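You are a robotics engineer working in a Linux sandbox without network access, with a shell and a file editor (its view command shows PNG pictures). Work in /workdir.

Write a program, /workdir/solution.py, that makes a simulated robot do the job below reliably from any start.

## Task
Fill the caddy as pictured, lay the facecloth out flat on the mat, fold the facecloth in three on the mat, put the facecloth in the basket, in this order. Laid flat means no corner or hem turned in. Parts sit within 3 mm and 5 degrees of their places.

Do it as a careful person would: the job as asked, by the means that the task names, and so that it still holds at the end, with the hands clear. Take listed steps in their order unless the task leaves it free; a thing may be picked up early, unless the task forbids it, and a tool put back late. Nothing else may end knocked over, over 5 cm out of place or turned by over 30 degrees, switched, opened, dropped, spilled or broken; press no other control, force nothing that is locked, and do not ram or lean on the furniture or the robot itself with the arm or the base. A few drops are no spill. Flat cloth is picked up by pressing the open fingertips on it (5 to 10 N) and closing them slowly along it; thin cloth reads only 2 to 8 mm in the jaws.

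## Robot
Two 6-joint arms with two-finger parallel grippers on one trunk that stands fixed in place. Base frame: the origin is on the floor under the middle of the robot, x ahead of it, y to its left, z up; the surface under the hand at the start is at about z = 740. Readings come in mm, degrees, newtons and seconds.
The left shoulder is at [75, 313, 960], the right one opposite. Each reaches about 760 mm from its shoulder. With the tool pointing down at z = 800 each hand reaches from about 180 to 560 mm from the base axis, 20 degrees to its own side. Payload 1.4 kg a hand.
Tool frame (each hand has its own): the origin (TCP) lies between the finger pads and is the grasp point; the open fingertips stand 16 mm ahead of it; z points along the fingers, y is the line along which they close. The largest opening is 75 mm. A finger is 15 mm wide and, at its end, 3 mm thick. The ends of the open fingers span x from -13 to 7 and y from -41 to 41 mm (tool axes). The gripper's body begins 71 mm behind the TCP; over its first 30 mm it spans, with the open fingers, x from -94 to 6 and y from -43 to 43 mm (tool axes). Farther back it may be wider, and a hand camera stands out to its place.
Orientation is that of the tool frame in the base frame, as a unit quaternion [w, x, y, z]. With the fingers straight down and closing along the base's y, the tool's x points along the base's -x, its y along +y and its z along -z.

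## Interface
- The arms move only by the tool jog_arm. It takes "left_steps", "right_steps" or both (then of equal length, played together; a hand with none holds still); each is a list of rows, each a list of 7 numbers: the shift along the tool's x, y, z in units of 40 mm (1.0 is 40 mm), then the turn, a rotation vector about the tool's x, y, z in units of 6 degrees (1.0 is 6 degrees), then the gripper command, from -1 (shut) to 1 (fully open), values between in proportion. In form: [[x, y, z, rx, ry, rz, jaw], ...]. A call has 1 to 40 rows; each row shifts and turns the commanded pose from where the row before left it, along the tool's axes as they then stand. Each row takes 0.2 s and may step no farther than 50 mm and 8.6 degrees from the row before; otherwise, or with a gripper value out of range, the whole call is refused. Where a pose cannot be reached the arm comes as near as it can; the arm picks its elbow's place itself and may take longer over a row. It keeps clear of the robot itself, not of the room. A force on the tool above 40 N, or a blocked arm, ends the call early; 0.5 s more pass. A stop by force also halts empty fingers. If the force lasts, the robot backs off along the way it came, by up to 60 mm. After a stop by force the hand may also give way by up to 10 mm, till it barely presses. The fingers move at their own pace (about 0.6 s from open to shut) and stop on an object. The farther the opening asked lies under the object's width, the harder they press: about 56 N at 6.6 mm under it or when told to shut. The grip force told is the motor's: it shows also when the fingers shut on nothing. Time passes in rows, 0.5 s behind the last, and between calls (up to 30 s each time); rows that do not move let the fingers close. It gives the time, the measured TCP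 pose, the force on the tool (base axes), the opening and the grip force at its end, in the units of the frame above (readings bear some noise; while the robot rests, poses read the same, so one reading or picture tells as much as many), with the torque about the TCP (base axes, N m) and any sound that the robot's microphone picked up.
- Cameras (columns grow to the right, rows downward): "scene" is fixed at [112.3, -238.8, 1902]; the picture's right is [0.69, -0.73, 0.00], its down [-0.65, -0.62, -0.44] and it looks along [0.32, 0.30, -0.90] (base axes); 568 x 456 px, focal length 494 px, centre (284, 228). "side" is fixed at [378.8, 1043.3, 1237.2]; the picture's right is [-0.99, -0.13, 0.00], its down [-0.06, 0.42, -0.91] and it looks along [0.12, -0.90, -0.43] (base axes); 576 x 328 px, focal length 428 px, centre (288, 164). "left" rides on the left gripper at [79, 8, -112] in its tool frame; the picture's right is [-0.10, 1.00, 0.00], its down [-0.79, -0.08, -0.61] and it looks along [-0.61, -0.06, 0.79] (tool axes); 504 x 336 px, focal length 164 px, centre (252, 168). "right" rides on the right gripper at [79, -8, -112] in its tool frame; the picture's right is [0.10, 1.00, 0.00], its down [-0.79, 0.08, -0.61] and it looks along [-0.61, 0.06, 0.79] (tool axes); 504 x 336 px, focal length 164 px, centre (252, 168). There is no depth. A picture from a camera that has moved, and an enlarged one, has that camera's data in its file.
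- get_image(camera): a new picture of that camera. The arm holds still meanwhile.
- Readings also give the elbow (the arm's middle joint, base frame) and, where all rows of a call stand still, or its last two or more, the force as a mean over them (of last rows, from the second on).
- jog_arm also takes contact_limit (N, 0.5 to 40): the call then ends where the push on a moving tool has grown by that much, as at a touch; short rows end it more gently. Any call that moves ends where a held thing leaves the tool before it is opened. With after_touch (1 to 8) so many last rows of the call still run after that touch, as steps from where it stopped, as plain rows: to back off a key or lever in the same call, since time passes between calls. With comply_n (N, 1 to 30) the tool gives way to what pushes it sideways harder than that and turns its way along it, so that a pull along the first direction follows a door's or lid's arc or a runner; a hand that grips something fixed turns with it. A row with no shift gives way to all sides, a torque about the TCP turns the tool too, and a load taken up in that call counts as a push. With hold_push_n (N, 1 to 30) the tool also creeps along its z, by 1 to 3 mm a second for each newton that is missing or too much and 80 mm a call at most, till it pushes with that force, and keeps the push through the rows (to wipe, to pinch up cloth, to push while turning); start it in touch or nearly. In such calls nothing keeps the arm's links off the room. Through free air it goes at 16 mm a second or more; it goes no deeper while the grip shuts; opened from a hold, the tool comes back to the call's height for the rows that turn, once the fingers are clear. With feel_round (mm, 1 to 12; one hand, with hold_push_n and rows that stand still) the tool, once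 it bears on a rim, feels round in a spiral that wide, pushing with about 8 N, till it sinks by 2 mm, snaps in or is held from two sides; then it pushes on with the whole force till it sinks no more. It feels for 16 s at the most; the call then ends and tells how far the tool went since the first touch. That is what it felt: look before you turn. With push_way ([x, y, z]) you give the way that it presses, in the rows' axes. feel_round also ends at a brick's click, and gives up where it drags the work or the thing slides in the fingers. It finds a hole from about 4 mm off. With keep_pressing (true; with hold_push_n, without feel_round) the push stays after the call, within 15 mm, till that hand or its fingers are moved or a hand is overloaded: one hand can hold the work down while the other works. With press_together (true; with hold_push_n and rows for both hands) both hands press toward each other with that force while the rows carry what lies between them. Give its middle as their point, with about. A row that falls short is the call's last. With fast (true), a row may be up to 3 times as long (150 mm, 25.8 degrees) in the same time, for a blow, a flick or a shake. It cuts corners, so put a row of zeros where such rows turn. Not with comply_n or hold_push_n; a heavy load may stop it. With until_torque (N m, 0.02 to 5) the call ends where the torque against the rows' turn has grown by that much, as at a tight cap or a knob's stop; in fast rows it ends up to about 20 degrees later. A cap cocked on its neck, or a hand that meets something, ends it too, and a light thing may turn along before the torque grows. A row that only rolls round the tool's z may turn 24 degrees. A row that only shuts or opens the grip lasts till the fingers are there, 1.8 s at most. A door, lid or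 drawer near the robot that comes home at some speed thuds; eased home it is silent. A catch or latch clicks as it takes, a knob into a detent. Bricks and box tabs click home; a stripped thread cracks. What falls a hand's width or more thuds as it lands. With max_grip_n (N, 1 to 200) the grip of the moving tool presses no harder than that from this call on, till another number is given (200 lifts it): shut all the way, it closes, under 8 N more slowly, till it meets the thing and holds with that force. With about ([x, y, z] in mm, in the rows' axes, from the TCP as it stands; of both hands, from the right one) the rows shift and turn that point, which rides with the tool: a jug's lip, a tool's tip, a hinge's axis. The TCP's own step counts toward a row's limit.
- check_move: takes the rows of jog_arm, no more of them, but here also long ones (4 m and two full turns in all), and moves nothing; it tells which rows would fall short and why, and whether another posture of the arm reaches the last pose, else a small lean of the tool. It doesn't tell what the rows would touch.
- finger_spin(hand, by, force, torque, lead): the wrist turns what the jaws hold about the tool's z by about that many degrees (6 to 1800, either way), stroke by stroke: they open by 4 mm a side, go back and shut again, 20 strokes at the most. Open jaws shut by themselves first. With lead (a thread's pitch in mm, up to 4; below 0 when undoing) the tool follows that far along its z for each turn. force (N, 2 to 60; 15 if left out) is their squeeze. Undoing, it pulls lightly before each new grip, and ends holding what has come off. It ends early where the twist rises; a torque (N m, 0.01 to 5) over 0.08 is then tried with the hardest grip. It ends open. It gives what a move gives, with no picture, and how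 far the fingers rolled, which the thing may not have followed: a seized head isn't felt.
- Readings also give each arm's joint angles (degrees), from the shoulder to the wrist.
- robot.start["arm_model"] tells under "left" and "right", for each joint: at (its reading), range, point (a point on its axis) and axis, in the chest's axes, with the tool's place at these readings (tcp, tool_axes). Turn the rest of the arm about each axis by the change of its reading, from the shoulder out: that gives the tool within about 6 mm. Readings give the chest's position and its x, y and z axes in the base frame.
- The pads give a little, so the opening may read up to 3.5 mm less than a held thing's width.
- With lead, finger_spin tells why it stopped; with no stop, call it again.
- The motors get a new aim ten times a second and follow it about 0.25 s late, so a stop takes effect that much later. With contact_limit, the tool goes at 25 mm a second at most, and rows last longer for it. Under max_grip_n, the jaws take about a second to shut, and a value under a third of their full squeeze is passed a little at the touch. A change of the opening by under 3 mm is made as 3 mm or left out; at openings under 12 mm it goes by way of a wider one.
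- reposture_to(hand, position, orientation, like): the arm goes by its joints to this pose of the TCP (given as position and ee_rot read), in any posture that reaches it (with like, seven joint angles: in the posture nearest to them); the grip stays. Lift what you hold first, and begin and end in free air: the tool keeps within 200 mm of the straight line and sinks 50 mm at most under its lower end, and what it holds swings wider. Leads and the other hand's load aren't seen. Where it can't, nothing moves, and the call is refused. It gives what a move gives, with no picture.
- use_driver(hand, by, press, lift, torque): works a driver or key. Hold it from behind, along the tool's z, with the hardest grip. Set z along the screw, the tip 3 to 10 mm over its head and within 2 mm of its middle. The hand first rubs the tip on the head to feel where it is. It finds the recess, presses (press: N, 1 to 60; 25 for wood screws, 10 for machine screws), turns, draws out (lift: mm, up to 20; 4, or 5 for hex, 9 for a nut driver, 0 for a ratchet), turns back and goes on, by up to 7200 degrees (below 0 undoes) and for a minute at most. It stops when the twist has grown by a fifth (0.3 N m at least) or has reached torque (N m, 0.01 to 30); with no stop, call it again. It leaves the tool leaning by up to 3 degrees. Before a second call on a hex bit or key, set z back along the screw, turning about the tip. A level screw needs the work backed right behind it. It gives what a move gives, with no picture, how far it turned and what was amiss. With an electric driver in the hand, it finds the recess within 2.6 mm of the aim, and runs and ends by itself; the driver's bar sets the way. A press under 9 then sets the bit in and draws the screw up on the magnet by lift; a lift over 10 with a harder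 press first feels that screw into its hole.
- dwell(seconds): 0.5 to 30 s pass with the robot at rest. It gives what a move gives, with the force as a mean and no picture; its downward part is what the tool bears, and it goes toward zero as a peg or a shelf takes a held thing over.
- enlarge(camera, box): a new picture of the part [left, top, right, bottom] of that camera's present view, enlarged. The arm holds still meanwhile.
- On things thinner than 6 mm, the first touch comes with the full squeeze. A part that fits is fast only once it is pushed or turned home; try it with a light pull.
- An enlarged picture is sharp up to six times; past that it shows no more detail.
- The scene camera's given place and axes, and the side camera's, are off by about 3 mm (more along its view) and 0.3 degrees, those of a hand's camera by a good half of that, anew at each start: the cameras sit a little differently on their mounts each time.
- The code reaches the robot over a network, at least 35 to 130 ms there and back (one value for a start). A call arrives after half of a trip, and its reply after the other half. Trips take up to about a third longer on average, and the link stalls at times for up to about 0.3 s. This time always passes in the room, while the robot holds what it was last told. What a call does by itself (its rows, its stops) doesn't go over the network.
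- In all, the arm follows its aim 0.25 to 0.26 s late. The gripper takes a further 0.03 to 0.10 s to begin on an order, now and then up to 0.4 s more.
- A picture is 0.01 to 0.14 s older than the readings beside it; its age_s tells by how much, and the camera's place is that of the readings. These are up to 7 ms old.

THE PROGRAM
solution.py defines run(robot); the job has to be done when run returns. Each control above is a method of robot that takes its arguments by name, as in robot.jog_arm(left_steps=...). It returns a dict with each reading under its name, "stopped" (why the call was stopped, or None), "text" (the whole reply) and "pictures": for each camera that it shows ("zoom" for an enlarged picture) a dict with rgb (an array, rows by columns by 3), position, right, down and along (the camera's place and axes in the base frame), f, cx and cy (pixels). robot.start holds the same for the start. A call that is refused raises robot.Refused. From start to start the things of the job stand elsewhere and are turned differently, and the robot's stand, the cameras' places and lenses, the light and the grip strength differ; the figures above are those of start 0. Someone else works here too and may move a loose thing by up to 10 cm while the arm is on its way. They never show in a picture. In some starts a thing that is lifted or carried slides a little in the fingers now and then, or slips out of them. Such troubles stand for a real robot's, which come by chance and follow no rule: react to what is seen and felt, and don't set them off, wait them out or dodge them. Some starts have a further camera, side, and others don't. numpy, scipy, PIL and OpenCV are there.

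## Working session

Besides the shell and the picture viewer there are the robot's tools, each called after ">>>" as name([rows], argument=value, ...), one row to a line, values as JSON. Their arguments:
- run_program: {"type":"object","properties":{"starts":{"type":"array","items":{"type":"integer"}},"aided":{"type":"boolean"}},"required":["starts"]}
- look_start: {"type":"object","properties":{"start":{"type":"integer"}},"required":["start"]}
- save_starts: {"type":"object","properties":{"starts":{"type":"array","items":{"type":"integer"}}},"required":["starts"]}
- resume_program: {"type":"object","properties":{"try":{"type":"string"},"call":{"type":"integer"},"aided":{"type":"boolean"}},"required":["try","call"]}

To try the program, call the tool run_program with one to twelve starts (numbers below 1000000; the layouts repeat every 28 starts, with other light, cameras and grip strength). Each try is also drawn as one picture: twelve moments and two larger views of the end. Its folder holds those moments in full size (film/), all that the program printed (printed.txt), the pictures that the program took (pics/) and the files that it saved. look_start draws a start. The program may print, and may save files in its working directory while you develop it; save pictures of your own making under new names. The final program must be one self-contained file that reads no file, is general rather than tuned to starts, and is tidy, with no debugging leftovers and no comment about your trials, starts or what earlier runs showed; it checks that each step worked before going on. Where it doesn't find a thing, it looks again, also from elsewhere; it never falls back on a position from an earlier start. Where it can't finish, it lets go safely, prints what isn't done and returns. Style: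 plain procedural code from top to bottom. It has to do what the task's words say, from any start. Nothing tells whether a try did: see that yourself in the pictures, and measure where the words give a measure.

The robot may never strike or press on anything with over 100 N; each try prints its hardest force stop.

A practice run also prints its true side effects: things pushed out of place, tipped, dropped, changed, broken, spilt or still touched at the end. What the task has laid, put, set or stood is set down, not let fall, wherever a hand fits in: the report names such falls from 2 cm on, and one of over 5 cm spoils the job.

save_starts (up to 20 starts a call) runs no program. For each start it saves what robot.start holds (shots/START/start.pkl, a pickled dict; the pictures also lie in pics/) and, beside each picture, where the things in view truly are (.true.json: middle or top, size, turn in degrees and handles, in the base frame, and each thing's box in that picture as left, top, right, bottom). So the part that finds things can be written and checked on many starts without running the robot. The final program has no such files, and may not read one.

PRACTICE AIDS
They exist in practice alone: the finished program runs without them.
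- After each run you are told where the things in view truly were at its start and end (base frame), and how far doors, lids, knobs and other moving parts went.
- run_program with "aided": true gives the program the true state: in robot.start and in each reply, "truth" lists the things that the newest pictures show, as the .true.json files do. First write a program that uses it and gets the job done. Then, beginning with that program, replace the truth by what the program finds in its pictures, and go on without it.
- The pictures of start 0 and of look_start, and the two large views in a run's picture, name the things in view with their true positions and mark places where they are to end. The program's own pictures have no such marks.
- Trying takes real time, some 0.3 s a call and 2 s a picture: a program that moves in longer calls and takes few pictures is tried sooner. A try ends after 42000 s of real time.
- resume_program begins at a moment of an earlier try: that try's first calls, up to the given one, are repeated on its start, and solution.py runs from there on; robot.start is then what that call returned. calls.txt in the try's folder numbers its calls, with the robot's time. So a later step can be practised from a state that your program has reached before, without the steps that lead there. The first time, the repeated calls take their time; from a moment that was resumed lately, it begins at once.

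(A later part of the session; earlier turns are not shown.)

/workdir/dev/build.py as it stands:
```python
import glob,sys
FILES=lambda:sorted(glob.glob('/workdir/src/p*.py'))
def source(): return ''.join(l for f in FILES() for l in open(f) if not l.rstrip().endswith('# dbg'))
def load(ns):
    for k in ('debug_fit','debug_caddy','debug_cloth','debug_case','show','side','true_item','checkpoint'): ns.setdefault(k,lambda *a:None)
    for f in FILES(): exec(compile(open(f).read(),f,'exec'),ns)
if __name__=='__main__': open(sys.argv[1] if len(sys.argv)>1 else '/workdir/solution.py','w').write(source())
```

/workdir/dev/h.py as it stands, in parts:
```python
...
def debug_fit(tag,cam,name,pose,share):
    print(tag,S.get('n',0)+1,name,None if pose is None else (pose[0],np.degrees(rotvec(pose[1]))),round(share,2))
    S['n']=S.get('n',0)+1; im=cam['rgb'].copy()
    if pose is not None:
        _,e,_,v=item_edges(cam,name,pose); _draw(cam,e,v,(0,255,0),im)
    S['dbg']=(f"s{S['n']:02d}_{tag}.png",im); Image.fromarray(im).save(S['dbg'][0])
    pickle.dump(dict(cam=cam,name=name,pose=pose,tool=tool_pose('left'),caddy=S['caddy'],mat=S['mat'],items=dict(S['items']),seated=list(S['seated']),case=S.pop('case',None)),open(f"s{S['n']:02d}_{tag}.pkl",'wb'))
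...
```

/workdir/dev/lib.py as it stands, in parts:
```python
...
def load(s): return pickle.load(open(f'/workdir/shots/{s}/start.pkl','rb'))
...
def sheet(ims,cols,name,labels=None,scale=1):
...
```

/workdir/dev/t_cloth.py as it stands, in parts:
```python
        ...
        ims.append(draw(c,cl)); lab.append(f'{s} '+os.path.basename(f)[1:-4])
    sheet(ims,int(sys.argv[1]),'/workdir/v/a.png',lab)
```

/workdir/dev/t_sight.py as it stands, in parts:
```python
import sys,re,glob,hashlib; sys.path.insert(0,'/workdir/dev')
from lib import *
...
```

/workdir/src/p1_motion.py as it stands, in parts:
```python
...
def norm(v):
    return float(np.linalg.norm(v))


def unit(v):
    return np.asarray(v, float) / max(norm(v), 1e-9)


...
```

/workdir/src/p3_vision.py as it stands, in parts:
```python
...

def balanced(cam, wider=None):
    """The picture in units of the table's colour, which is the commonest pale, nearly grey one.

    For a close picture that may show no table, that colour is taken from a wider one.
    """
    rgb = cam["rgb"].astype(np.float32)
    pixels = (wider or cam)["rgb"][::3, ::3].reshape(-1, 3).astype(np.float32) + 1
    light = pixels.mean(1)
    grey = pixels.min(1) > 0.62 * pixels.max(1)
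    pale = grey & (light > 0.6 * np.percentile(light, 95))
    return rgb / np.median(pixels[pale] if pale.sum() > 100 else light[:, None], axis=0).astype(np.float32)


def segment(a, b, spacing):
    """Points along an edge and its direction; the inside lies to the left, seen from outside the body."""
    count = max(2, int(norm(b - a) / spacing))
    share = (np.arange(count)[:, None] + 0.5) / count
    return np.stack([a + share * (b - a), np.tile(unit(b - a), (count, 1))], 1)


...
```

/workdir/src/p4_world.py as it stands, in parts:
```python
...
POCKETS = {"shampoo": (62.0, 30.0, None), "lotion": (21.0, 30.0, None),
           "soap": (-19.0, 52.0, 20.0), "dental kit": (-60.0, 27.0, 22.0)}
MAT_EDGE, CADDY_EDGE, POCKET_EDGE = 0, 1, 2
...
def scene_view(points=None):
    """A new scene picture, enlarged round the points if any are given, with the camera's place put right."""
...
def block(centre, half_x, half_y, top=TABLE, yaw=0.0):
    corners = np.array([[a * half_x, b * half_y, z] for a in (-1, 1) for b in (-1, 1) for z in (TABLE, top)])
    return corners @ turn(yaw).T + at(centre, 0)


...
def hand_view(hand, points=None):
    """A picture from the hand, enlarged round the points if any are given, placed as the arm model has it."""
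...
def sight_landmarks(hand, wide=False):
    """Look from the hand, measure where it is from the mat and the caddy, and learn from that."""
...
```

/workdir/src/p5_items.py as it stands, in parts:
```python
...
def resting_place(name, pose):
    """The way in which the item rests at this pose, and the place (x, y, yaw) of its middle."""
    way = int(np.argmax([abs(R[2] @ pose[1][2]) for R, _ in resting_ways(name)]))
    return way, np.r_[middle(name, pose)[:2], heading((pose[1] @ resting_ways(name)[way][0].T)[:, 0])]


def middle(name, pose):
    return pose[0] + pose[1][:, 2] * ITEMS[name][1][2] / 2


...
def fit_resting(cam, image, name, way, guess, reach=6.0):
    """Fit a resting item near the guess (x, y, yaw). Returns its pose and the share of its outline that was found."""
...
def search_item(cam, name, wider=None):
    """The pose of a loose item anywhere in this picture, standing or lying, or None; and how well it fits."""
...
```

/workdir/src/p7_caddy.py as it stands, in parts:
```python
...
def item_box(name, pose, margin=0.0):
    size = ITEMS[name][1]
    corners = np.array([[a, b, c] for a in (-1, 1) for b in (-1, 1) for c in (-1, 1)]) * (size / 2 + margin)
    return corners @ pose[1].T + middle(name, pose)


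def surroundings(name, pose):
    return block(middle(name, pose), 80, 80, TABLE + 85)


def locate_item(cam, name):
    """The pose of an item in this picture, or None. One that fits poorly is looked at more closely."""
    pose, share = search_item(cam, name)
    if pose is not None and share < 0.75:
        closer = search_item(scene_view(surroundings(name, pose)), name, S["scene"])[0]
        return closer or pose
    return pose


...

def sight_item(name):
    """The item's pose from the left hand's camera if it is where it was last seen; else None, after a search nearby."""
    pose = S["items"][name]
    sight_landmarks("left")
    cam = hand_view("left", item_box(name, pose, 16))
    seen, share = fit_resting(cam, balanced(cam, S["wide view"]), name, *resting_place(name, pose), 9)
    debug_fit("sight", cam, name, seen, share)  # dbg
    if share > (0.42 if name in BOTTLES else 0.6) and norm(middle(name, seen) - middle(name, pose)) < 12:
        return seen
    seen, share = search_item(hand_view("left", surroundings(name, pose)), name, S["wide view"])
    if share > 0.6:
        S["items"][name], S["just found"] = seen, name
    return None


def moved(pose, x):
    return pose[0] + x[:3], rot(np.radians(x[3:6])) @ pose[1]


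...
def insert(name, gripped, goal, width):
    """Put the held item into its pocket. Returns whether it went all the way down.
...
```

```bash
cd /workdir && python3 - <<'EOF'
p3='src/p3_vision.py'; p7='src/p7_caddy.py'
s=open(p3).read()
a=s.index('def balanced(cam, wider=None):'); b=s.index('def segment(')
s=s[:a]+'''def table_colour(cam):
    """The commonest pale, nearly grey colour in the picture."""
    pixels = cam["rgb"][::3, ::3].reshape(-1, 3) + 1.0
    light = pixels.mean(1)
    grey = pixels.min(1) > 0.62 * pixels.max(1)
    pale = grey & (light > 0.6 * np.percentile(light, 95))
    return np.median(pixels[pale], axis=0) if pale.sum() > 100 else np.full(3, np.median(light))


def balanced(cam, wider=None):
    """The picture in units of the table's colour. A close one may show no table, and takes its hue from a wider one."""
    colour = table_colour(cam)
    if wider is not None:
        colour = unit(table_colour(wider)) * norm(colour)
    return (cam["rgb"] / colour).astype(np.float32)


'''+s[b:]
open(p3,'w').write(s)
s=open(p7).read()
a=s.index('def surroundings('); b=s.index('def locate_item')
s=s[:a]+s[b:]
s=s.replace('''        closer = search_item(scene_view(surroundings(name, pose)), name, S["scene"])[0]
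        return closer or pose
''','''        closer = scene_view(block(middle(name, pose), 80, 80, TABLE + 85))
        return search_item(closer, name, S["scene"])[0] or pose
''')
a=s.index('def sight_item('); b=s.index('def moved(')
s=s[:a]+'''def sight_item(name):
    """The item's pose as the left hand's camera has it, or None unless it rests as and where it was last seen."""
    pose = S["items"][name]
    sight_landmarks("left")
    cam = hand_view("left", item_box(name, pose, 16))
    seen, share = fit_resting(cam, balanced(cam, S["wide view"]), name, *resting_place(name, pose), 9)
    debug_fit("sight", cam, name, seen, share)  # dbg
    share *= norm(middle(name, seen) - middle(name, pose)) < 12
    if share < 0.7:
        otherwise, better = search_item(cam, name, S["wide view"])
        if better > max(0.5, share + 0.2):
            S["items"][name], S["just found"] = otherwise, name
            return None
    return seen if share > 0.4 else None


'''+s[b:]
open(p7,'w').write(s)
EOF
python3 dev/lint.py; python3 dev/t_sight.py | cut -c1-120 | tail -9; python3 - <<'EOF'
import sys,glob; sys.path.insert(0,'/workdir/dev')
from lib import *
from PIL import Image
fs=sorted(glob.glob('/workdir/runs/023_start15[0457]/s*_sight.pkl')); ims=[];lab=[]
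for f in fs:
    D=pickle.load(open(f,'rb'))
    if D['name'] in('soap','dental kit') and (f.find('154')<0 or int(f.split('/s')[-1][:2])<31): ims.append(cv2.resize(D['cam']['rgb'],(302,202))); lab.append(f[23:-10])
sheet(ims,5,'/workdir/v/a.png',lab)
EOF
```

```text
unused globals ['run']
1965 lines; longest 134
023_start152/s87_sight.pkl dental kit 0.47 0.47 search (0, array([349.9,  49.4, 177.2])) 0.99
023_start152/s89_sight.pkl dental kit 0.47 0.46 search (0, array([353. ,  49. ,  -5.3])) 0.99
023_start152/s91_sight.pkl dental kit 0.48 0.48 search (0, array([354.6,  49.8, 171.8])) 1.0
023_start152/s93_sight.pkl dental kit 0.45 0.45 search (0, array([354.9,  49.4, 171.3])) 0.98
023_start157/s32_sight.pkl soap 0.57 0.57 search (0, array([486. , 486.5,  16.2])) 0.57
shampoo 32 [0.78, 0.79, 0.03] worst drop -0.05 max shift [0.2 0.3 0.8]
lotion 34 [0.92, 0.92, 0.01] worst drop -0.03 max shift [0.1 0.3 0.3]
soap 42 [1.0, 1.0, 0.01] worst drop -0.03 max shift [0.  0.1 0.1]
dental kit 45 [1.0, 1.0, 0.0] worst drop -0.03 max shift [0.  0.1 0.3]
```

View /workdir/v/a.png

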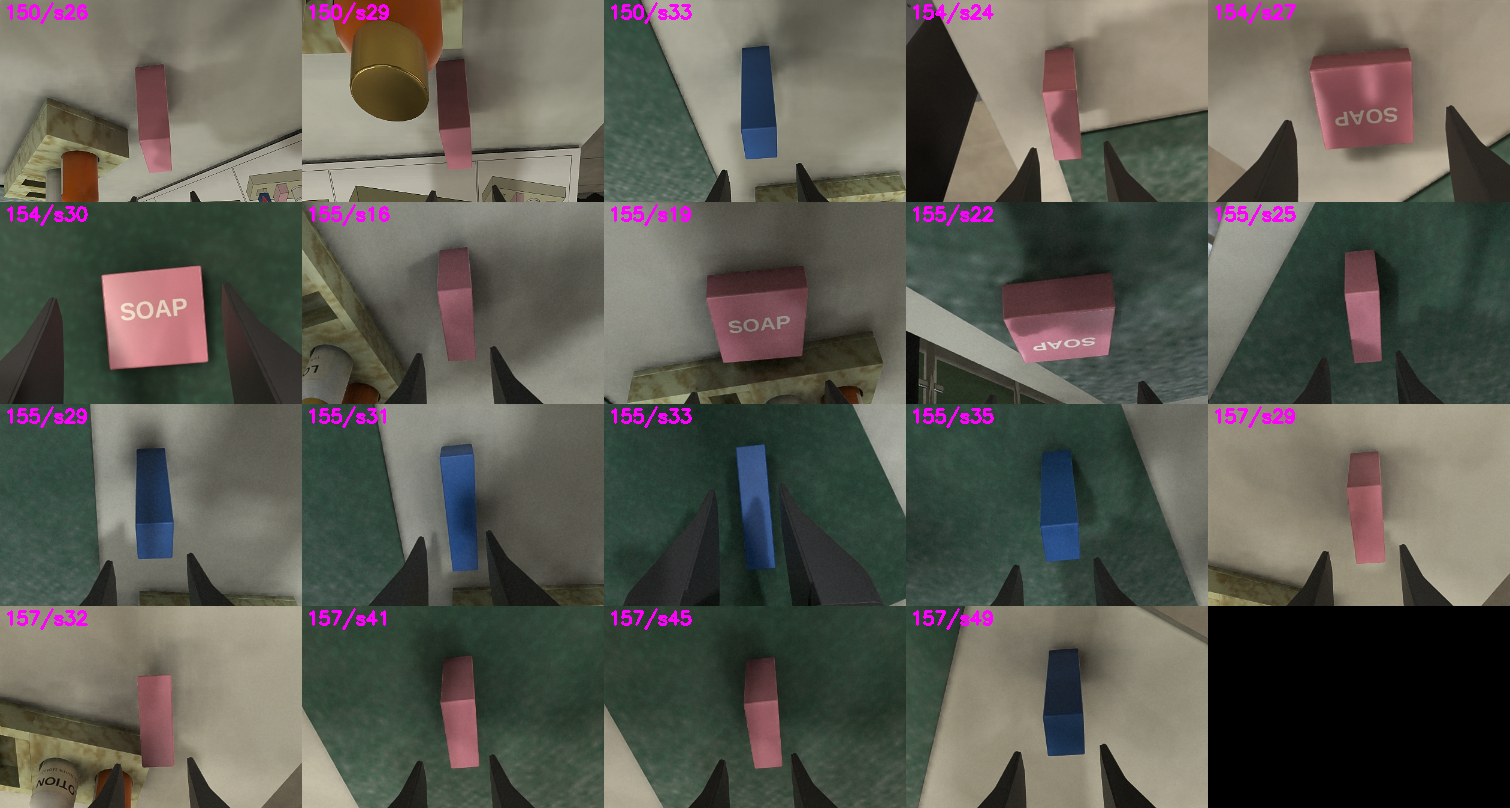

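```bash
cd /workdir && ls && ls src dev && cat solution.py | head -80 && wc -l src/*.py
```

```text
dev
pics
runs
shots
solution.py
src
start0
v
dev:
__pycache__
_all.py
base0.py
build.py
calfit.pkl
exp_cal.py
final_v1.py
h.py
head.py
kin.py
lib.py
lint.py
sh.py
shn.py
src_ctx3
src_ctx4
src_ctx5
src_ctx6
t_bias.py
t_cal.py
t_cloth.py
t_col.py
t_corner.py
t_fit.py
t_fr2.py
t_fric.py
t_geo.py
t_items.py
t_model.py
t_neg.py
t_neg2.py
t_one.py
t_plan.py
t_plan_cloth.py
t_reach.py
t_scene.py
t_seat.py
t_shrink.py
t_side.py
t_sight.py
t_stiff.py
t_wick.py
top.py

src:
__pycache__
p1_motion.py
p2_moves.py
p3_vision.py
p4_world.py
p5_items.py
p6_plan.py
p7_caddy.py
p8_see_cloth.py
p9_cloth.py
pz_run.py
import sys; sys.path.insert(0,'/workdir/dev')
import build; build.load(globals())
exec(open('/workdir/dev/h.py').read())
rng=np.random.default_rng(START)
names=list(ITEMS); victims={names[START%4],names[(START+1+START//4%3)%4]}
_carry=carry
def carry(name,held,goal,width):
    if name not in victims: return _carry(name,held,goal,width)
    victims.discard(name)
    start=combined(tool_pose('left'),held); height=carry_height(name,held,start,goal,width)
    (P0,R0),(P1,R1)=[combined((at(p[0],TABLE+height),p[1]),inverted(held)) for p in (start,goal)]
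    s=rng.uniform(0.05,0.75); P=P0+s*(P1-P0); R=R0@rot(s*rotvec(R0.T@R1))
    tilt=rot(R[:,1]*np.radians(-24*1)) if rng.random()<0.5 else rot(np.cross(UP,R[:,1])*np.radians(rng.choice([-28,28])))
    move({'left':[(P0,R0),(P,R),(P,tilt@R)]},speed=120); grip({'left':70},3); print('DROP',name,round(s,2),true_item(name))
    return False
def run(robot):
    begin(robot); find_mat(); find_caddy(); find_basket(); calibrate('left'); park()
    for n in ITEMS: print('FILL',n,fill(n),true_item(n),S['reply']['clock'])
    park()
  140 src/p1_motion.py
  232 src/p2_moves.py
  148 src/p3_vision.py
  246 src/p4_world.py
  176 src/p5_items.py
  159 src/p6_plan.py
  328 src/p7_caddy.py
  164 src/p8_see_cloth.py
  373 src/p9_cloth.py
   45 src/pz_run.py
 2011 total
```

```bash
cd /workdir && cat src/p1_motion.py src/p2_moves.py
```

```text
"""Fill the toiletry caddy, lay the facecloth flat, fold it in three and put it in the basket."""
from itertools import islice, product

import cv2
import numpy as np
from scipy import ndimage
from scipy.spatial.transform import Rotation

HANDS = ("left", "right")
SIDE = {"left": 1, "right": -1}
JOINTS = [0, 1, 3, 4, 5, 6]                 # the third reading belongs to no real joint
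TABLE = 740.0
UP = np.array([0.0, 0.0, 1.0])
TIP = np.array([-3.0, 0.0, 16.0])           # middle of the fingertips, tool frame

S = {}                                      # the robot, its last reply and what has been learnt


# ---------------------------------------------------------------- geometry

def vec(*values):
    return np.array(values, float)


def norm(v):
    return float(np.linalg.norm(v))


def unit(v):
    return np.asarray(v, float) / max(norm(v), 1e-9)


def at(xy, z):
    return vec(xy[0], xy[1], z)


def rot(v):
    return Rotation.from_rotvec(v).as_matrix()


def rotvec(R):
    return Rotation.from_matrix(R).as_rotvec()


def turn(degrees):
    return rot(UP * np.radians(degrees))


def heading(v):
    return float(np.degrees(np.arctan2(v[1], v[0])))


def direction(degrees):
    return vec(np.cos(np.radians(degrees)), np.sin(np.radians(degrees)))


def wrap(degrees, period=360.0):
    return (degrees + period / 2) % period - period / 2


def attitude(yaw, pitch=0.0, roll=0.0):
    """Fingers down, then leaning by pitch toward the heading yaw; they close across that heading."""
    return turn(yaw) @ rot([0, -np.radians(pitch), 0]) @ rot([np.radians(roll), 0, 0]) @ np.diag([-1.0, 1.0, -1.0])


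def yaw_of(pose):
    return wrap(heading(pose[1][:, 1]) - 90)


def pitch_of(pose):
    return float(np.degrees(np.arccos(np.clip(-pose[1][2, 2], -1, 1))))


def combined(a, b):
    return a[0] + a[1] @ b[0], a[1] @ b[1]


def inverted(a):
    return -a[1].T @ a[0], a[1].T


def raised(pose, height):
    return pose[0] + UP * height, pose[1]


def from_shoulder(hand, p):
    return vec(p[0], p[1]) - S["arm"][hand]["points"][0][:2]


# ---------------------------------------------------------------- arm model

def load_arm(start, hand):
    model = start["arm_model"][hand]
    chest = np.array(start["chest position"])
    return {"at": np.array(model["at"])[JOINTS], "range": np.array(model["range"])[JOINTS],
            "points": np.array(model["point"])[JOINTS] + chest,
            "axes": np.array([unit(model["axis"][j]) for j in JOINTS]),
            "tcp": np.array(model["tcp"]) + chest,
            "tool": Rotation.from_matrix(np.array(model["tool_axes"]).T).as_matrix()}


def forward(hand, q):
    """Tool position and orientation at the joint angles q, and each joint's axis and a point on it."""
    arm = S["arm"][hand]
    turns = rot(arm["axes"] * np.radians(q - arm["at"])[:, None])
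    R, t, axes, points = np.eye(3), np.zeros(3), [], []
    for axis, point, Q in zip(arm["axes"], arm["points"], turns):
        axes.append(R @ axis)
        points.append(R @ point + t)
        t, R = t + R @ (point - Q @ point), R @ Q
    return R @ arm["tcp"] + t, R @ arm["tool"], np.array(axes), np.array(points)


def inverse(hand, P, R, q=None):
    """Joint angles for a tool pose, and the room (degrees) to the joint limits and to a straight elbow.

    Out of reach, the room is below 0 and the angles are those that come nearest.
    """
    low, high = S["arm"][hand]["range"].T
    low = np.maximum(low, [-180, -180, 15, -180, -180, -180])
    if q is None:
        q = vec(-SIDE[hand] * heading(from_shoulder(hand, P)), 35, 75, 50, 90, 0)
    best, least, damping = q, np.inf, 20.0
    for _ in range(30):
        p, r, axes, points = forward(hand, q)
        error = np.r_[P - p, 200 * rotvec(R @ r.T)]
        if norm(error) < 0.02:
            return q, float(np.minimum((q - low) * [1, 1, 0.25, 1, 1, 1], high - q).min())
        if norm(error) < least:
            if least - norm(error) < 0.002:
                break
            best, least, left, damping = q, norm(error), error, max(20.0, damping / 4)
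            J = np.r_[np.cross(axes, p - points).T, 200 * axes.T]
            pull = J.T @ left
            J = J * ~(((q <= low) & (pull < 0)) | ((q >= high) & (pull > 0)))
        else:
            damping *= 10
        step = np.degrees(np.linalg.solve(J.T @ J + damping * np.eye(6), J.T @ left))
        q = np.clip(best + step * min(1, 25 / max(1e-9, np.abs(step).max())), low, high)
    return best, -0.01 - least


# ---------------------------------------------------------------- where the hands truly are

# What lies between the readings and the truth: joint offsets, shift and tilt of the arm's base,
# shift and tilt of the hand camera on its mount.
ERROR_MEAN = np.r_[np.zeros(10), -1.0, np.zeros(6)]
ERROR_SPREAD = vec(0.7, 1.2, 1.2, 1.8, 1.8, 1.8, 7, 4, 4, 0.25, 0.4, 1.7, 1.7, 1.7, 0.2, 0.2, 0.2)
CAMERA_MOUNT = vec(79, 0, -112)
FRICTION = vec(0.22, 0.85, 0.6, 0.65, 0.55, 0.55)       # degrees by which each joint trails its command


def angles(hand):
    """The joint angles, refined by the finer reading of the TCP's position."""
    q = np.array(S["reply"][hand + "_joint angles"])[JOINTS]
    P, _, axes, points = forward(hand, q)
    lever = np.radians(np.cross(axes, P - points)).T
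    return q + lever.T @ np.linalg.solve(lever @ lever.T + 16 * np.eye(3), S["reply"][hand + "_position"] - P)


def reading(hand):
    return forward(hand, angles(hand))[:2]


def opening(hand):
    return S["reply"][hand + "_grip_width"]


def error_terms(hand, q, camera=False):
    """How each error shifts (mm) and turns (degrees) the tool, or its camera, about the TCP."""
    P, R, axes, points = forward(hand, q)

    def turning(about, pivots):
        return np.r_[np.radians(np.cross(about, P - pivots)).T, about.T]

    def shifting(ways):
        return np.r_[ways, np.zeros((3, 3))]

    mount = np.c_[shifting(R), turning(R.T, P + R @ CAMERA_MOUNT)]
    return np.c_[turning(axes, points), shifting(np.eye(3)), turning(np.eye(3)[:2], points[0]), mount * camera]


def hand_error(hand, q, camera=False):
    information, weighted = S["errors"][hand]
    return error_terms(hand, q, camera) @ np.linalg.solve(information, weighted)


def learn_error(hand, q, seen, covariance):
    terms = error_terms(hand, q, camera=True)
    weight = np.linalg.inv(covariance + np.diag([0.8] * 3 + [0.15] * 3) ** 2)
    information, weighted = S["errors"][hand]
    S["errors"][hand] = information + terms.T @ weight @ terms, weighted + terms.T @ weight @ seen


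def tool_pose(hand):
    P, R = reading(hand)
    error = hand_error(hand, angles(hand))
    return P + error[:3], rot(np.radians(error[3:])) @ R


def solve(hand, P, R, q=None):
    """The joint readings at which the tool truly has this pose, and the room to the joint limits."""
    q, room = inverse(hand, P, R, q)
    for _ in range(2):
        error = hand_error(hand, q)
        q, room = inverse(hand, P - error[:3], rot(-np.radians(error[3:])) @ R, q)
    return q, room


def reachable(hand, poses, room=5.0):
    return all(solve(hand, P, R)[1] >= room for P, R in poses)


# ---------------------------------------------------------------- moving

def begin(robot):
    S.clear()
    S.update(robot=robot, start=robot.start, reply=robot.start, arm={}, errors={}, aim={}, jaw={},
             mat=None, caddy=None, basket=None, items={}, seated=[])
    for hand in HANDS:
        S["arm"][hand] = load_arm(robot.start, hand)
        S["errors"][hand] = np.diag(ERROR_SPREAD ** -2), ERROR_MEAN / ERROR_SPREAD ** 2
        S["aim"][hand] = angles(hand)
        S["jaw"][hand] = 75.0


def send(tracks, jaws=None, ease=False, **options):
    """Play rows that lead each hand through its list of joint aims. Returns why it stopped early, or None.

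    The fingers get their new opening at once or, with ease, little by little.
    """
    before = dict(S["jaw"])
    S["jaw"].update(jaws or {})
    count = max(len(track) for track in tracks.values())
    for first in range(0, count, 40):
        steps, played = {}, {}
        for hand, track in tracks.items():
            played[hand] = [S["aim"][hand]] + list(track[first:first + 40])
            poses = [forward(hand, q)[:2] for q in played[hand]]
            widths = np.linspace(before[hand] if ease else S["jaw"][hand], S["jaw"][hand], count + 1)[first + 1:]
            steps[hand + "_steps"] = [[*map(float, R0.T @ (P1 - P0) / 40), *map(float, np.degrees(rotvec(R0.T @ R1)) / 6),
                                       float(np.clip(width / 37.5 - 1, -1, 1))]
                                      for (P0, R0), (P1, R1), width in zip(poses, poses[1:], widths)]
        S["reply"] = S["robot"].jog_arm(**steps, **options)
        stopped = S["reply"]["stopped"]
        for hand, track in played.items():
            if not (stopped or ease) and norm(forward(hand, track[-1])[0] - reading(hand)[0]) > 45:
                stopped = "fell short"
                print("FELL SHORT", [line for line in S["reply"]["text"].split("\n") if ": [" not in line])  # dbg
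        if stopped: print("STOPPED", S["reply"]["clock"], stopped[:150], count, {h: (reading(h)[0], angles(h), S["reply"][h + "_wrist_force"], np.array(t)[-12::3].round().tolist()) for h, t in played.items()})  # dbg
        for hand, track in played.items():
            S["aim"][hand] = angles(hand) if stopped else track[-1]
        if stopped:
            return stopped
    return None


def between(hand, q0, q1, count, straight):
    """Joint aims from q0 to q1, with the tool on a straight line if asked and possible, else with the joints turning evenly."""
    shares = np.arange(1, count + 1) / count
    even = [q0 + s * (q1 - q0) for s in shares]
    if not straight:
        return even
    (P0, R0), (P1, R1) = forward(hand, q0)[:2], forward(hand, q1)[:2]
    line = [inverse(hand, P0 + s * (P1 - P0), R0 @ rot(s * rotvec(R0.T @ R1)), q) for s, q in zip(shares, even)]
    return [q for q, _ in line] if min(room for _, room in line) > -15 else even


def row_length(hand, track, speed):
    poses = [forward(hand, q)[:2] for q in track]
    return max(max(norm(P1 - P0) / min(48, speed * 0.2), np.degrees(norm(rotvec(R0.T @ R1))) / 8.3)
               for (P0, R0), (P1, R1) in zip(poses, poses[1:]))


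def move_joints(goals, jaws=None, speed=240, straight=True, still=0, **options):
    """Take the hands through equally long lists of joint aims, in step with each other."""
    tracks = {hand: [S["aim"][hand]] for hand in goals}
    for leg in zip(*goals.values()):
        count, length = 1, 2.0
        while length > 1:
            parts = {hand: [tracks[hand][-1]] + between(hand, tracks[hand][-1], q, count, straight)
                     for hand, q in zip(goals, leg)}
            length = max(row_length(hand, part, speed) for hand, part in parts.items())
            if length > 1 and count > 60:
                straight = False
            count = int(np.ceil(count * length))
        for hand, part in parts.items():
            tracks[hand] += part[1:]
    return send({hand: track[1:] + track[-1:] * still for hand, track in tracks.items()}, jaws, **options)


def move(paths, jaws=None, **options):
    """Take the hands through equally long lists of true tool poses."""
    return move_joints({hand: [solve(hand, P, R)[0] for P, R in path] for hand, path in paths.items()}, jaws, **options)


def grip(jaws, rows=1, **options):
    return send({hand: [S["aim"][hand]] * rows for hand in jaws}, jaws, **options)


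def press(hand, force, rows, **options):
    """Let the tool creep straight down till it pushes with this force."""
    return grip({hand: S["jaw"][hand]}, rows, hold_push_n=force, push_way=(reading(hand)[1].T @ -UP).tolist(), **options)


def renew_aim(hand, q):
    """Give the arm an absolute aim, since a call that presses shifts the aim by an amount that is not told."""
    P, R = forward(hand, q)[:2]
    try:
        S["reply"] = S["robot"].reposture_to(hand=hand, position=P.tolist(), like=list(S["reply"][hand + "_joint angles"]),
                                             orientation=np.roll(Rotation.from_matrix(R).as_quat(), 1).tolist())
        S["aim"][hand] = q
    except S["robot"].Refused:
        import sys; print("REPOSTURE REFUSED", hand, P, sys.exc_info()[1])  # dbg
        S["aim"][hand] = angles(hand)


def creep(goals, point=np.zeros(3), insist=False, speed=60):
    """One short step to true tool poses, each joint led by its friction; point (tool frame) is kept exact.

    With insist, a joint that has stuck short of its goal is led farther than before.
    """
    aims = {}
    for hand, (P, R) in goals.items():
        q, aim = angles(hand), S["aim"][hand]
        gap = np.clip(solve(hand, P, R, q)[0] - q, -15, 15)
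        p, r, axes, points = forward(hand, q)
        lever = np.cross(axes, p + r @ point - points).T
        idle = np.where(np.abs(gap) < [0, 0, 0, 0.4, 0.4, 0.4], gap, 0)
        gap = gap - idle
        gap[:3] += np.linalg.lstsq(lever[:, :3], lever @ idle, rcond=0.05)[0]
        way = np.sign(gap) * (np.abs(gap) > [0.05, 0.08, 0.12, 0, 0, 0])
        lead = np.abs(gap) + 0.7 * FRICTION
        if insist:
            lead = np.maximum(lead, way * (aim - q) + np.minimum(np.abs(gap), 0.4 * FRICTION))
        aims[hand] = [np.where(way != 0, q + way * lead, aim)]
    return move_joints(aims, speed=speed, straight=False)


def settle(goals, tolerance=1.5, tries=4, point=np.zeros(3)):
    """Creep until every hand is at its goal. Returns whether they all are."""
    for attempt in range(tries + 1):
        off = {}
        for hand, (P, R) in goals.items():
            p, r = tool_pose(hand)
            if norm(P + R @ point - p - r @ point) > tolerance or np.degrees(norm(rotvec(R @ r.T))) > 1.2:
                off[hand] = P, R
        if not off or attempt == tries or creep(off, point, insist=attempt > 0):
            return not off


def rise(hands, height, **options):
    """Straight up to this height, the fingers leaning outward as far as the arm needs."""
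    paths = {}
    for hand in hands:
        P, R = tool_pose(hand)
        if P[2] < height - 10:
            out = unit(from_shoulder(hand, P))
            choices = [(at(P[:2] - back * out, height), rot(np.radians(lean) * vec(out[1], -out[0], 0)) @ R)
                       for back in (0, 20, 40, 80) for lean in (0, 5, 10, 20, 30)]
            paths[hand] = [next((pose for pose in choices if reachable(hand, [pose], 2)), choices[-1])]
    return move(paths, **options) if paths else None


def park(hands=HANDS):
    """Swing the hands out to the sides, where they hide nothing from the scene camera."""
    rise(hands, 880)
    rest = vec(-75, 5, 104, 62, 90, 0)
    away = [hand for hand in hands if np.abs(S["aim"][hand] - rest).max() > 5]
    if away:
        move_joints({hand: [np.r_[S["aim"][hand][0] - 15, rest[1:]], rest] if S["aim"][hand][0] > -40 else [rest] * 2
                     for hand in away}, straight=False)
```

```bash
cd /workdir && cat src/p3_vision.py src/p4_world.py
```

```text
# ---------------------------------------------------------------- cameras and edge fitting

def camera_axes(cam):
    return Rotation.from_matrix(np.array([cam["right"], cam["down"], cam["along"]]).T).as_matrix()


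def placed(cam, position, axes):
    return dict(cam, position=position, right=axes[:, 0], down=axes[:, 1], along=axes[:, 2])


def project(cam, points):
    d = np.asarray(points, float) - cam["position"]
    depth = np.maximum(d @ cam["along"], 1.0)
    return np.stack([cam["cx"] + cam["f"] * (d @ cam["right"]) / depth,
                     cam["cy"] + cam["f"] * (d @ cam["down"]) / depth], -1)


def on_level(cam, pixels, z):
    """Where the rays through these pixels meet the height z."""
    uv = (np.asarray(pixels, float) - [cam["cx"], cam["cy"]]) / cam["f"]
    rays = uv[..., :1] * cam["right"] + uv[..., 1:] * cam["down"] + cam["along"]
    return cam["position"] + rays * (z - cam["position"][2]) / np.minimum(rays[..., 2:], -1e-3)


def in_picture(cam, pixels, margin=0):
    height, width = cam["rgb"].shape[:2]
    return ((pixels > margin) & (pixels < [width - margin, height - margin])).all(-1)


def sample(image, pixels):
    uv = (pixels - 0.5).astype(np.float32)
    return cv2.remap(image, uv[..., 0], uv[..., 1], cv2.INTER_LINEAR, borderMode=cv2.BORDER_REPLICATE)


def table_colour(cam):
    """The commonest pale, nearly grey colour in the picture."""
    pixels = cam["rgb"][::3, ::3].reshape(-1, 3) + 1.0
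    light = pixels.mean(1)
    grey = pixels.min(1) > 0.62 * pixels.max(1)
    pale = grey & (light > 0.6 * np.percentile(light, 95))
    return np.median(pixels[pale], axis=0) if pale.sum() > 100 else np.full(3, np.median(light))


def balanced(cam, wider=None):
    """The picture in units of the table's colour. A close one may show no table, and takes its hue from a wider one."""
    colour = table_colour(cam)
    if wider is not None:
        colour = unit(table_colour(wider)) * norm(colour)
    return (cam["rgb"] / colour).astype(np.float32)


def segment(a, b, spacing):
    """Points along an edge and its direction; the inside lies to the left, seen from outside the body."""
    count = max(2, int(norm(b - a) / spacing))
    share = (np.arange(count)[:, None] + 0.5) / count
    return np.stack([a + share * (b - a), np.tile(unit(b - a), (count, 1))], 1)


def rectangle(sx, sy, z, spacing, y=0.0):
    c = [vec(a * sx / 2, y + b * sy / 2, z) for a, b in ((1, 1), (-1, 1), (-1, -1), (1, -1))]
    return [segment(c[i], c[(i + 1) % 4], spacing) for i in range(4)]


def circle(radius, z, count, y=0.0):
    a = np.linspace(0, 2 * np.pi, count, endpoint=False)
    return np.stack([np.c_[radius * np.cos(a), y + radius * np.sin(a), z + 0 * a],
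                     np.c_[-np.sin(a), np.cos(a), 0 * a]], 1)


def posed(edges, origin, R):
    return np.stack([edges[:, 0] @ R.T + origin, edges[:, 1] @ R.T], 1)


def edge_pixels(cam, edges):
    """The edge points in the picture and their outward normals."""
    uv = project(cam, edges[:, 0])
    along = project(cam, edges[:, 0] + 0.2 * edges[:, 1]) - uv
    along /= np.linalg.norm(along, axis=1, keepdims=True) + 1e-9
    return uv, np.c_[-along[:, 1], along[:, 0]]


def search_edges(image, uv, normals, reach, kinds, score):
    """For each point the offset along its normal of the best edge within reach, and its strength."""
    offsets = np.arange(-reach - 3.5, reach + 3.51, 0.5)
    lines = sample(image, uv[:, None] + normals[:, None] * offsets[:, None])
    wide = ndimage.uniform_filter1d(lines, 3, axis=1)
    step = ndimage.gaussian_filter1d(lines, 1.6, axis=1, order=1)[:, 6:-6] * 4
    size, offsets = np.linalg.norm(step, axis=-1), offsets[7:-7]
    a, b, c = size[:, :-2], size[:, 1:-1], size[:, 2:]
    value = np.clip(score(kinds[:, None], wide[:, :-12], wide[:, 12:], step)[:, 1:-1], 0, None) * (b >= a) * (b >= c)
    best = np.arange(len(uv)), (np.sqrt(value) * (1 - 0.4 * (offsets / (reach + 1)) ** 2)).argmax(1)
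    shift = np.clip(0.25 * (a - c) / np.minimum(a - 2 * b + c, -1e-6), -0.25, 0.25)
    return offsets[best[1]] + shift[best], value[best]


def fit_edges(image, model, x, spread, reaches, score, prior=None):
    """Fit the parameters x so that model(x) = (camera, edges, kinds, visible) lies on the picture's edges.

    Returns the parameters, the kinds of the visible points, which of those found their edge, and the covariance.
    """
    x, spread = np.array(x, float), np.array(spread, float)
    prior = x.copy() if prior is None else np.array(prior, float)
    for reach in reaches:
        cam, edges, kinds, visible = model(x)
        uv, normals = edge_pixels(cam, edges)
        use = visible & in_picture(cam, uv, 4)
        if use.sum() < 6:
            return x, kinds[use], np.zeros(use.sum(), bool), np.diag(spread ** 2)
        uv, normals = uv[use], normals[use]
        offset, strength = search_edges(image, uv, normals, reach, kinds[use], score)
        J = np.zeros((len(uv), len(x)))
        for i, nudge in enumerate(np.diag(spread * 0.01)):
            cam, edges = model(x + nudge)[:2]
            J[:, i] = ((project(cam, edges[use, 0]) - uv) * normals).sum(1) * 100
        step = np.zeros(len(x))
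        for scale in np.geomspace(reach / 2, max(0.5, reach / 6), 8):
            weight = np.clip(strength - 0.3, 0, 1) / (1 + ((offset - J @ step) / scale) ** 2) ** 2 / scale ** 2 / 4
            H = J.T @ (J * weight[:, None]) + np.eye(len(x))
            step = np.linalg.solve(H, J.T @ (weight * offset) + (prior - x) / spread)
        x = x + step * spread
    found = (strength > 0.5) & (np.abs(offset - J @ step) < max(1.0, reach / 2))
    return x, kinds[use], found, np.linalg.inv(H) * np.outer(spread, spread)


def edge_support(image, cam, edges, kinds, visible, score, gap):
    """How well the edges lie on the picture, judged from colours gap pixels to either side."""
    uv, normals = edge_pixels(cam, edges)
    inner, outer = sample(image, uv + gap * np.stack([-normals, normals]))
    value = np.clip(score(kinds, inner, outer, outer - inner), 0, 1.5)
    return float((value * (visible & in_picture(cam, uv, 2))).sum())


def ramp(value, low, high):
    return np.clip((value - low) / (high - low), 0, 1)


def lightness(c):
    return c.mean(-1)


def greenness(c):
    return (c[..., 1] - c[..., 0]) / (lightness(c) + 0.05)


def yellowness(c):
    return ((c[..., 0] + c[..., 1]) / 2 - c[..., 2]) / (lightness(c) + 0.05)


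# ---------------------------------------------------------------- the mat and the caddy as landmarks

MAT_SIZE, MAT_TOP = (340.0, 350.0), TABLE + 4
CADDY_SIZE, CADDY_TOP = (66.0, 170.0), TABLE + 28
POCKETS = {"shampoo": (62.0, 30.0, None), "lotion": (21.0, 30.0, None),
           "soap": (-19.0, 52.0, 20.0), "dental kit": (-60.0, 27.0, 22.0)}
MAT_EDGE, CADDY_EDGE, POCKET_EDGE = 0, 1, 2
MAT_EDGES = np.concatenate(rectangle(*MAT_SIZE, MAT_TOP, 7))
CADDY_EDGES = np.concatenate(rectangle(*CADDY_SIZE, CADDY_TOP, 4))
POCKET_EDGES = np.concatenate([circle(a / 2, CADDY_TOP, 36, y) if b is None
                               else np.concatenate(rectangle(a, b, CADDY_TOP, 2.6, y)) for y, a, b in POCKETS.values()])


def landmark_score(kinds, inner, outer, step):
    """Edge strength for the green mat on the table, the caddy's top, and its dark pockets; about 1 is clear."""
    lighter = lightness(step)
    mat = lighter / 0.1 * ramp(greenness(inner), 0.03, 0.12) * ramp(-greenness(outer), -0.12, -0.06) \
        * ramp(lightness(outer), 0.35, 0.55) * ramp(-yellowness(outer), -0.25, -0.15)
    on_top = ramp(yellowness(inner), 0.08, 0.18) * ramp(lightness(inner), 0.35, 0.55) * ramp(greenness(inner), -0.3, -0.2)
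    rim = (np.abs(lighter) / 0.15 + np.maximum(0, step[..., 2] - step[..., 1]) / 0.08) * on_top * ramp(lightness(outer), 0.15, 0.25)
    pocket = lighter / 0.12 * ramp(yellowness(outer), 0.08, 0.18) * ramp(greenness(outer), -0.3, -0.2) \
        * ramp(lightness(outer) / (lightness(inner) + 0.01), 1.15, 1.5) * ramp(yellowness(inner), 0.0, 0.1)
    return np.where(kinds == MAT_EDGE, mat, np.where(kinds == CADDY_EDGE, rim, pocket))


def landmark_edges(cam, mat=None, caddy=None):
    """Edges of the mat and the caddy, each given as (x, y, yaw), as this camera sees them."""
    edges, kinds = [], []
    if mat is not None:
        e = posed(MAT_EDGES, at(mat, 0), turn(mat[2]))
        facing = (np.cross(e[:, 1], UP) * (cam["position"] - e[:, 0])).sum(1) > 0
        e[facing, 0, 2] = TABLE
        edges.append(e)
        kinds.append(np.full(len(e), MAT_EDGE))
    if caddy is not None:
        for kind, local in ((CADDY_EDGE, CADDY_EDGES), (POCKET_EDGE, POCKET_EDGES)):
            edges.append(posed(local, at(caddy, 0), turn(caddy[2])))
            kinds.append(np.full(len(local), kind))
    edges = np.concatenate(edges)
    return cam, edges, np.concatenate(kinds), (edges[:, 0] - cam["position"]) @ cam["along"] > 30


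def nudged(cam, x, pivot):
    """The camera shifted by x[:3] (mm) and turned about the pivot by x[3:] (degrees)."""
    Q = rot(np.radians(x[3:6]))
    return placed(cam, pivot + x[:3] + Q @ (cam["position"] - pivot), Q @ camera_axes(cam))


# ---------------------------------------------------------------- looking

def scene_view(points=None):
    """A new scene picture, enlarged round the points if any are given, with the camera's place put right."""
    if points is None:
        cam = S["robot"].get_image(camera="scene")["pictures"]["scene"]
    else:
        cam = enlarged("scene", S["scene"], points)
    return placed(cam, S["scene"]["position"], camera_axes(S["scene"]))


def enlarged(name, cam, points):
    size = vec(*cam["rgb"].shape[1::-1])
    uv = project(cam, points)
    low = np.clip(uv.min(0) - 3, 0, size - 24)
    high = np.clip(uv.max(0) + 3, low + 24, size)
    return S["robot"].enlarge(camera=name, box=[int(v) for v in (*low, *high)])["pictures"]["zoom"]


def block(centre, half_x, half_y, top=TABLE, yaw=0.0):
    corners = np.array([[a * half_x, b * half_y, z] for a in (-1, 1) for b in (-1, 1) for z in (TABLE, top)])
    return corners @ turn(yaw).T + at(centre, 0)


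def level_grid(low, high, z, step):
    x, y = np.meshgrid(np.arange(low[0], high[0], step), np.arange(low[1], high[1], step), indexing="ij")
    return np.stack([x, y, np.full_like(x, z)], -1)


def from_above(cam, image, grid):
    uv = project(cam, grid)
    return sample(image, uv) * in_picture(cam, uv)[..., None]


def best_matches(evidence, grid, template, half, yaws, count=1):
    """Slide and turn template(x, y), which is 1 where evidence is expected and -1 where not. Gives (score, pose)s."""
    step = grid[1, 0, 0] - grid[0, 0, 0]
    axis = np.arange(-int(half / step), int(half / step) + 1) * step
    x, y = np.meshgrid(axis, axis, indexing="ij")
    found = []
    for yaw in yaws:
        c, s = direction(yaw)
        kernel = template(c * x + s * y, c * y - s * x).astype(np.float32)
        fit = cv2.filter2D(evidence.astype(np.float32), -1, kernel / kernel.clip(0).sum(), borderType=cv2.BORDER_CONSTANT)
        index = np.unravel_index(fit.argmax(), fit.shape)
        found.append((float(fit[index]), vec(*grid[index][:2], yaw)))
    return sorted(found, key=lambda match: -match[0])[:count]


def slab(x, y, size, margin):
    """A template: 1 on a rectangle, -1 on a margin round it."""
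    out = np.maximum(np.abs(x) - size[0] / 2, np.abs(y) - size[1] / 2)
    return (out < 0) * 2.0 - (out < margin)


def guess_mat(cam):
    grid = level_grid((150, -500), (900, 500), MAT_TOP, 5)
    colours = from_above(cam, balanced(cam), grid)
    green = (greenness(colours) > 0.15) & (lightness(colours) < 0.8) & (yellowness(colours) < 0.25)
    score, pose = best_matches(green, grid, lambda x, y: slab(x, y, MAT_SIZE, 30), 290, range(-45, 45, 3))[0]
    return pose if score > 0.3 else None


def fit_mat(cam, guess):
    """The mat's pose and, from its known size, a better place for the camera."""
    def model(x):
        return landmark_edges(nudged(cam, x, cam["position"]), mat=x[6:])

    x, _, found, _ = fit_edges(balanced(cam), model, np.r_[np.zeros(6), guess], [2, 2, 5, 0.2, 0.2, 0.2, 60, 60, 10],
                               [24, 12, 6, 3, 2], landmark_score)
    return (x[6:], model(x)[0]) if found.sum() > 60 else (None, cam)


def guess_caddy(cam):
    def template(x, y):
        shape = slab(x, y, CADDY_SIZE, 12)
        for centre, a, b in POCKETS.values():
            shape[np.hypot(x, y - centre) < a / 2 if b is None else slab(x, y - centre, (a, b), 0) > 0] = -1
        return shape

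    grid = level_grid((200, -100), (850, 750), CADDY_TOP, 2.5)
    colours = from_above(cam, balanced(cam), grid)
    stone = ramp(yellowness(colours), 0.1, 0.2) * ramp(greenness(colours), -0.3, -0.15) * ramp(lightness(colours), 0.55, 0.8)
    return [pose for score, pose in best_matches(stone, grid, template, 110, range(-180, 180, 6), 8) if score > 0.25]


def fit_caddy(cam, guesses):
    image, best, most = balanced(cam), None, 110
    for guess in guesses:
        x, _, found, _ = fit_edges(image, lambda x: landmark_edges(cam, caddy=x), guess, [20, 20, 10],
                                   [16, 8, 4, 2, 2], landmark_score)
        if found.sum() > most:
            best, most = x, found.sum()
    return best


def views_of(place, enlarge=()):
    """Pictures of this place, taken as they are asked for: from the scene camera, then from each hand held high.

    The scene camera's is the whole view, or one enlarged round each set of points given.
    """
    park()
    for points in enlarge or [None]:
        yield scene_view(points)
    for hand in sorted(HANDS, key=lambda hand: -SIDE[hand] * place[1]):
        toward = unit(from_shoulder(hand, place))
        P = at(place[:2] - toward * max(150, norm(from_shoulder(hand, place)) - 330), 980)
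        move({hand: [(P, attitude(heading(toward), 15))]}, straight=False, still=1)
        cam = hand_view(hand)
        park([hand])
        yield cam


def find_mat():
    S["scene"] = S["start"]["pictures"]["scene"]
    for cam in views_of(vec(480, 0)):
        guess = guess_mat(cam)
        if guess is not None:
            S["mat"], cam = fit_mat(scene_view(block(guess, 195, 200, yaw=guess[2])), guess)
            if S["mat"] is not None:
                S["scene"] = placed(S["scene"], cam["position"], camera_axes(cam))
                return True
    return False


def find_caddy():
    """Find the caddy, or see whether it is still where it was."""
    def closely(guesses):
        return fit_caddy(scene_view(block(guesses[0], 70, 115, yaw=guesses[0][2])), guesses) if guesses else None

    park()
    seen = None if S["caddy"] is None else closely([S["caddy"]])
    for cam in views_of(S["mat"][:2] + [80, 300]) if seen is None else []:
        seen = closely(guess_caddy(cam))
        if seen is not None:
            break
    if seen is not None and (S["caddy"] is None or norm(seen - S["caddy"]) > 2):
        S["caddy"] = seen
    print("caddy", seen)  # dbg
    return seen is not None


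def hand_view(hand, points=None):
    """A picture from the hand, enlarged round the points if any are given, placed as the arm model has it."""
    P, error = reading(hand)[0], hand_error(hand, angles(hand), camera=True)
    if points is None:
        cam = S["robot"].get_image(camera=hand)["pictures"][hand]
    else:
        cam = enlarged(hand, nudged(carried_camera(hand), error, P), points)
    return nudged(cam, error, P)


def carried_camera(hand):
    """The hand's camera where the present readings put it."""
    start = S["start"]
    cam = start["pictures"][hand]
    P, R = reading(hand)
    Q = R @ Rotation.from_quat(np.roll(start[hand + "_ee_rot"], -1)).as_matrix().T
    return placed(cam, P + Q @ (cam["position"] - start[hand + "_position"]), Q @ camera_axes(cam))


def sight_landmarks(hand, wide=False):
    """Look from the hand, measure where it is from the mat and the caddy, and learn from that."""
    cam = S["wide view"] = S["robot"].get_image(camera=hand)["pictures"][hand]
    image, P, q = balanced(cam), reading(hand)[0], angles(hand)
    expected = hand_error(hand, q, camera=True)

    def model(x):
        return landmark_edges(nudged(cam, x, P), S["mat"], S["caddy"])

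    starts = [expected]
    if wide:
        blurred = cv2.GaussianBlur(image, (0, 0), 1.5)
        turns = np.stack(np.meshgrid(*[np.arange(-6, 7, 3.0)] * 3), -1).reshape(-1, 3)
        starts = sorted((expected + np.r_[0, 0, 0, t] for t in turns),
                        key=lambda x: -edge_support(blurred, *model(x), landmark_score, 4))[:3]
    fits = [fit_edges(image, model, x, [12, 12, 12, 4, 4, 4], [12, 8, 5, 3, 2, 2] if wide else [6, 4, 3, 2, 2],
                      landmark_score, expected) for x in starts]
    x, _, found, covariance = max(fits, key=lambda fit: fit[2].sum())
    if found.sum() >= 90:
        learn_error(hand, q, x, covariance)
    return found.sum() >= 90


def calibrate(hand):
    """Learn the arm's errors by looking at the mat and the caddy from several poses over the table."""
    side, good = SIDE[hand], 0
    views = [(-150, 150, 200, -35, 10), (-40, 20, 170, 25, 28), (-110, 0, 140, -45, 5), (-60, 190, 140, -10, 25)]
    for dx, dy, height, swivel, pitch in views + [(dx - 30, dy + 30, h + 40, 0, p + 10) for dx, dy, h, _, p in views]:
        P = at(S["mat"][:2] + [dx, side * dy], TABLE + height)
        leans = [attitude(heading(from_shoulder(hand, P)) + side * swivel, pitch + more) for more in range(0, 31, 5)]
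        R = next((R for R in leans if reachable(hand, [(P, R)])), None)
        if R is not None and good < 4:
            move({hand: [(P, R)]}, straight=False, still=1)
            good += sight_landmarks(hand, wide=good < 2)
    return good >= 2
```

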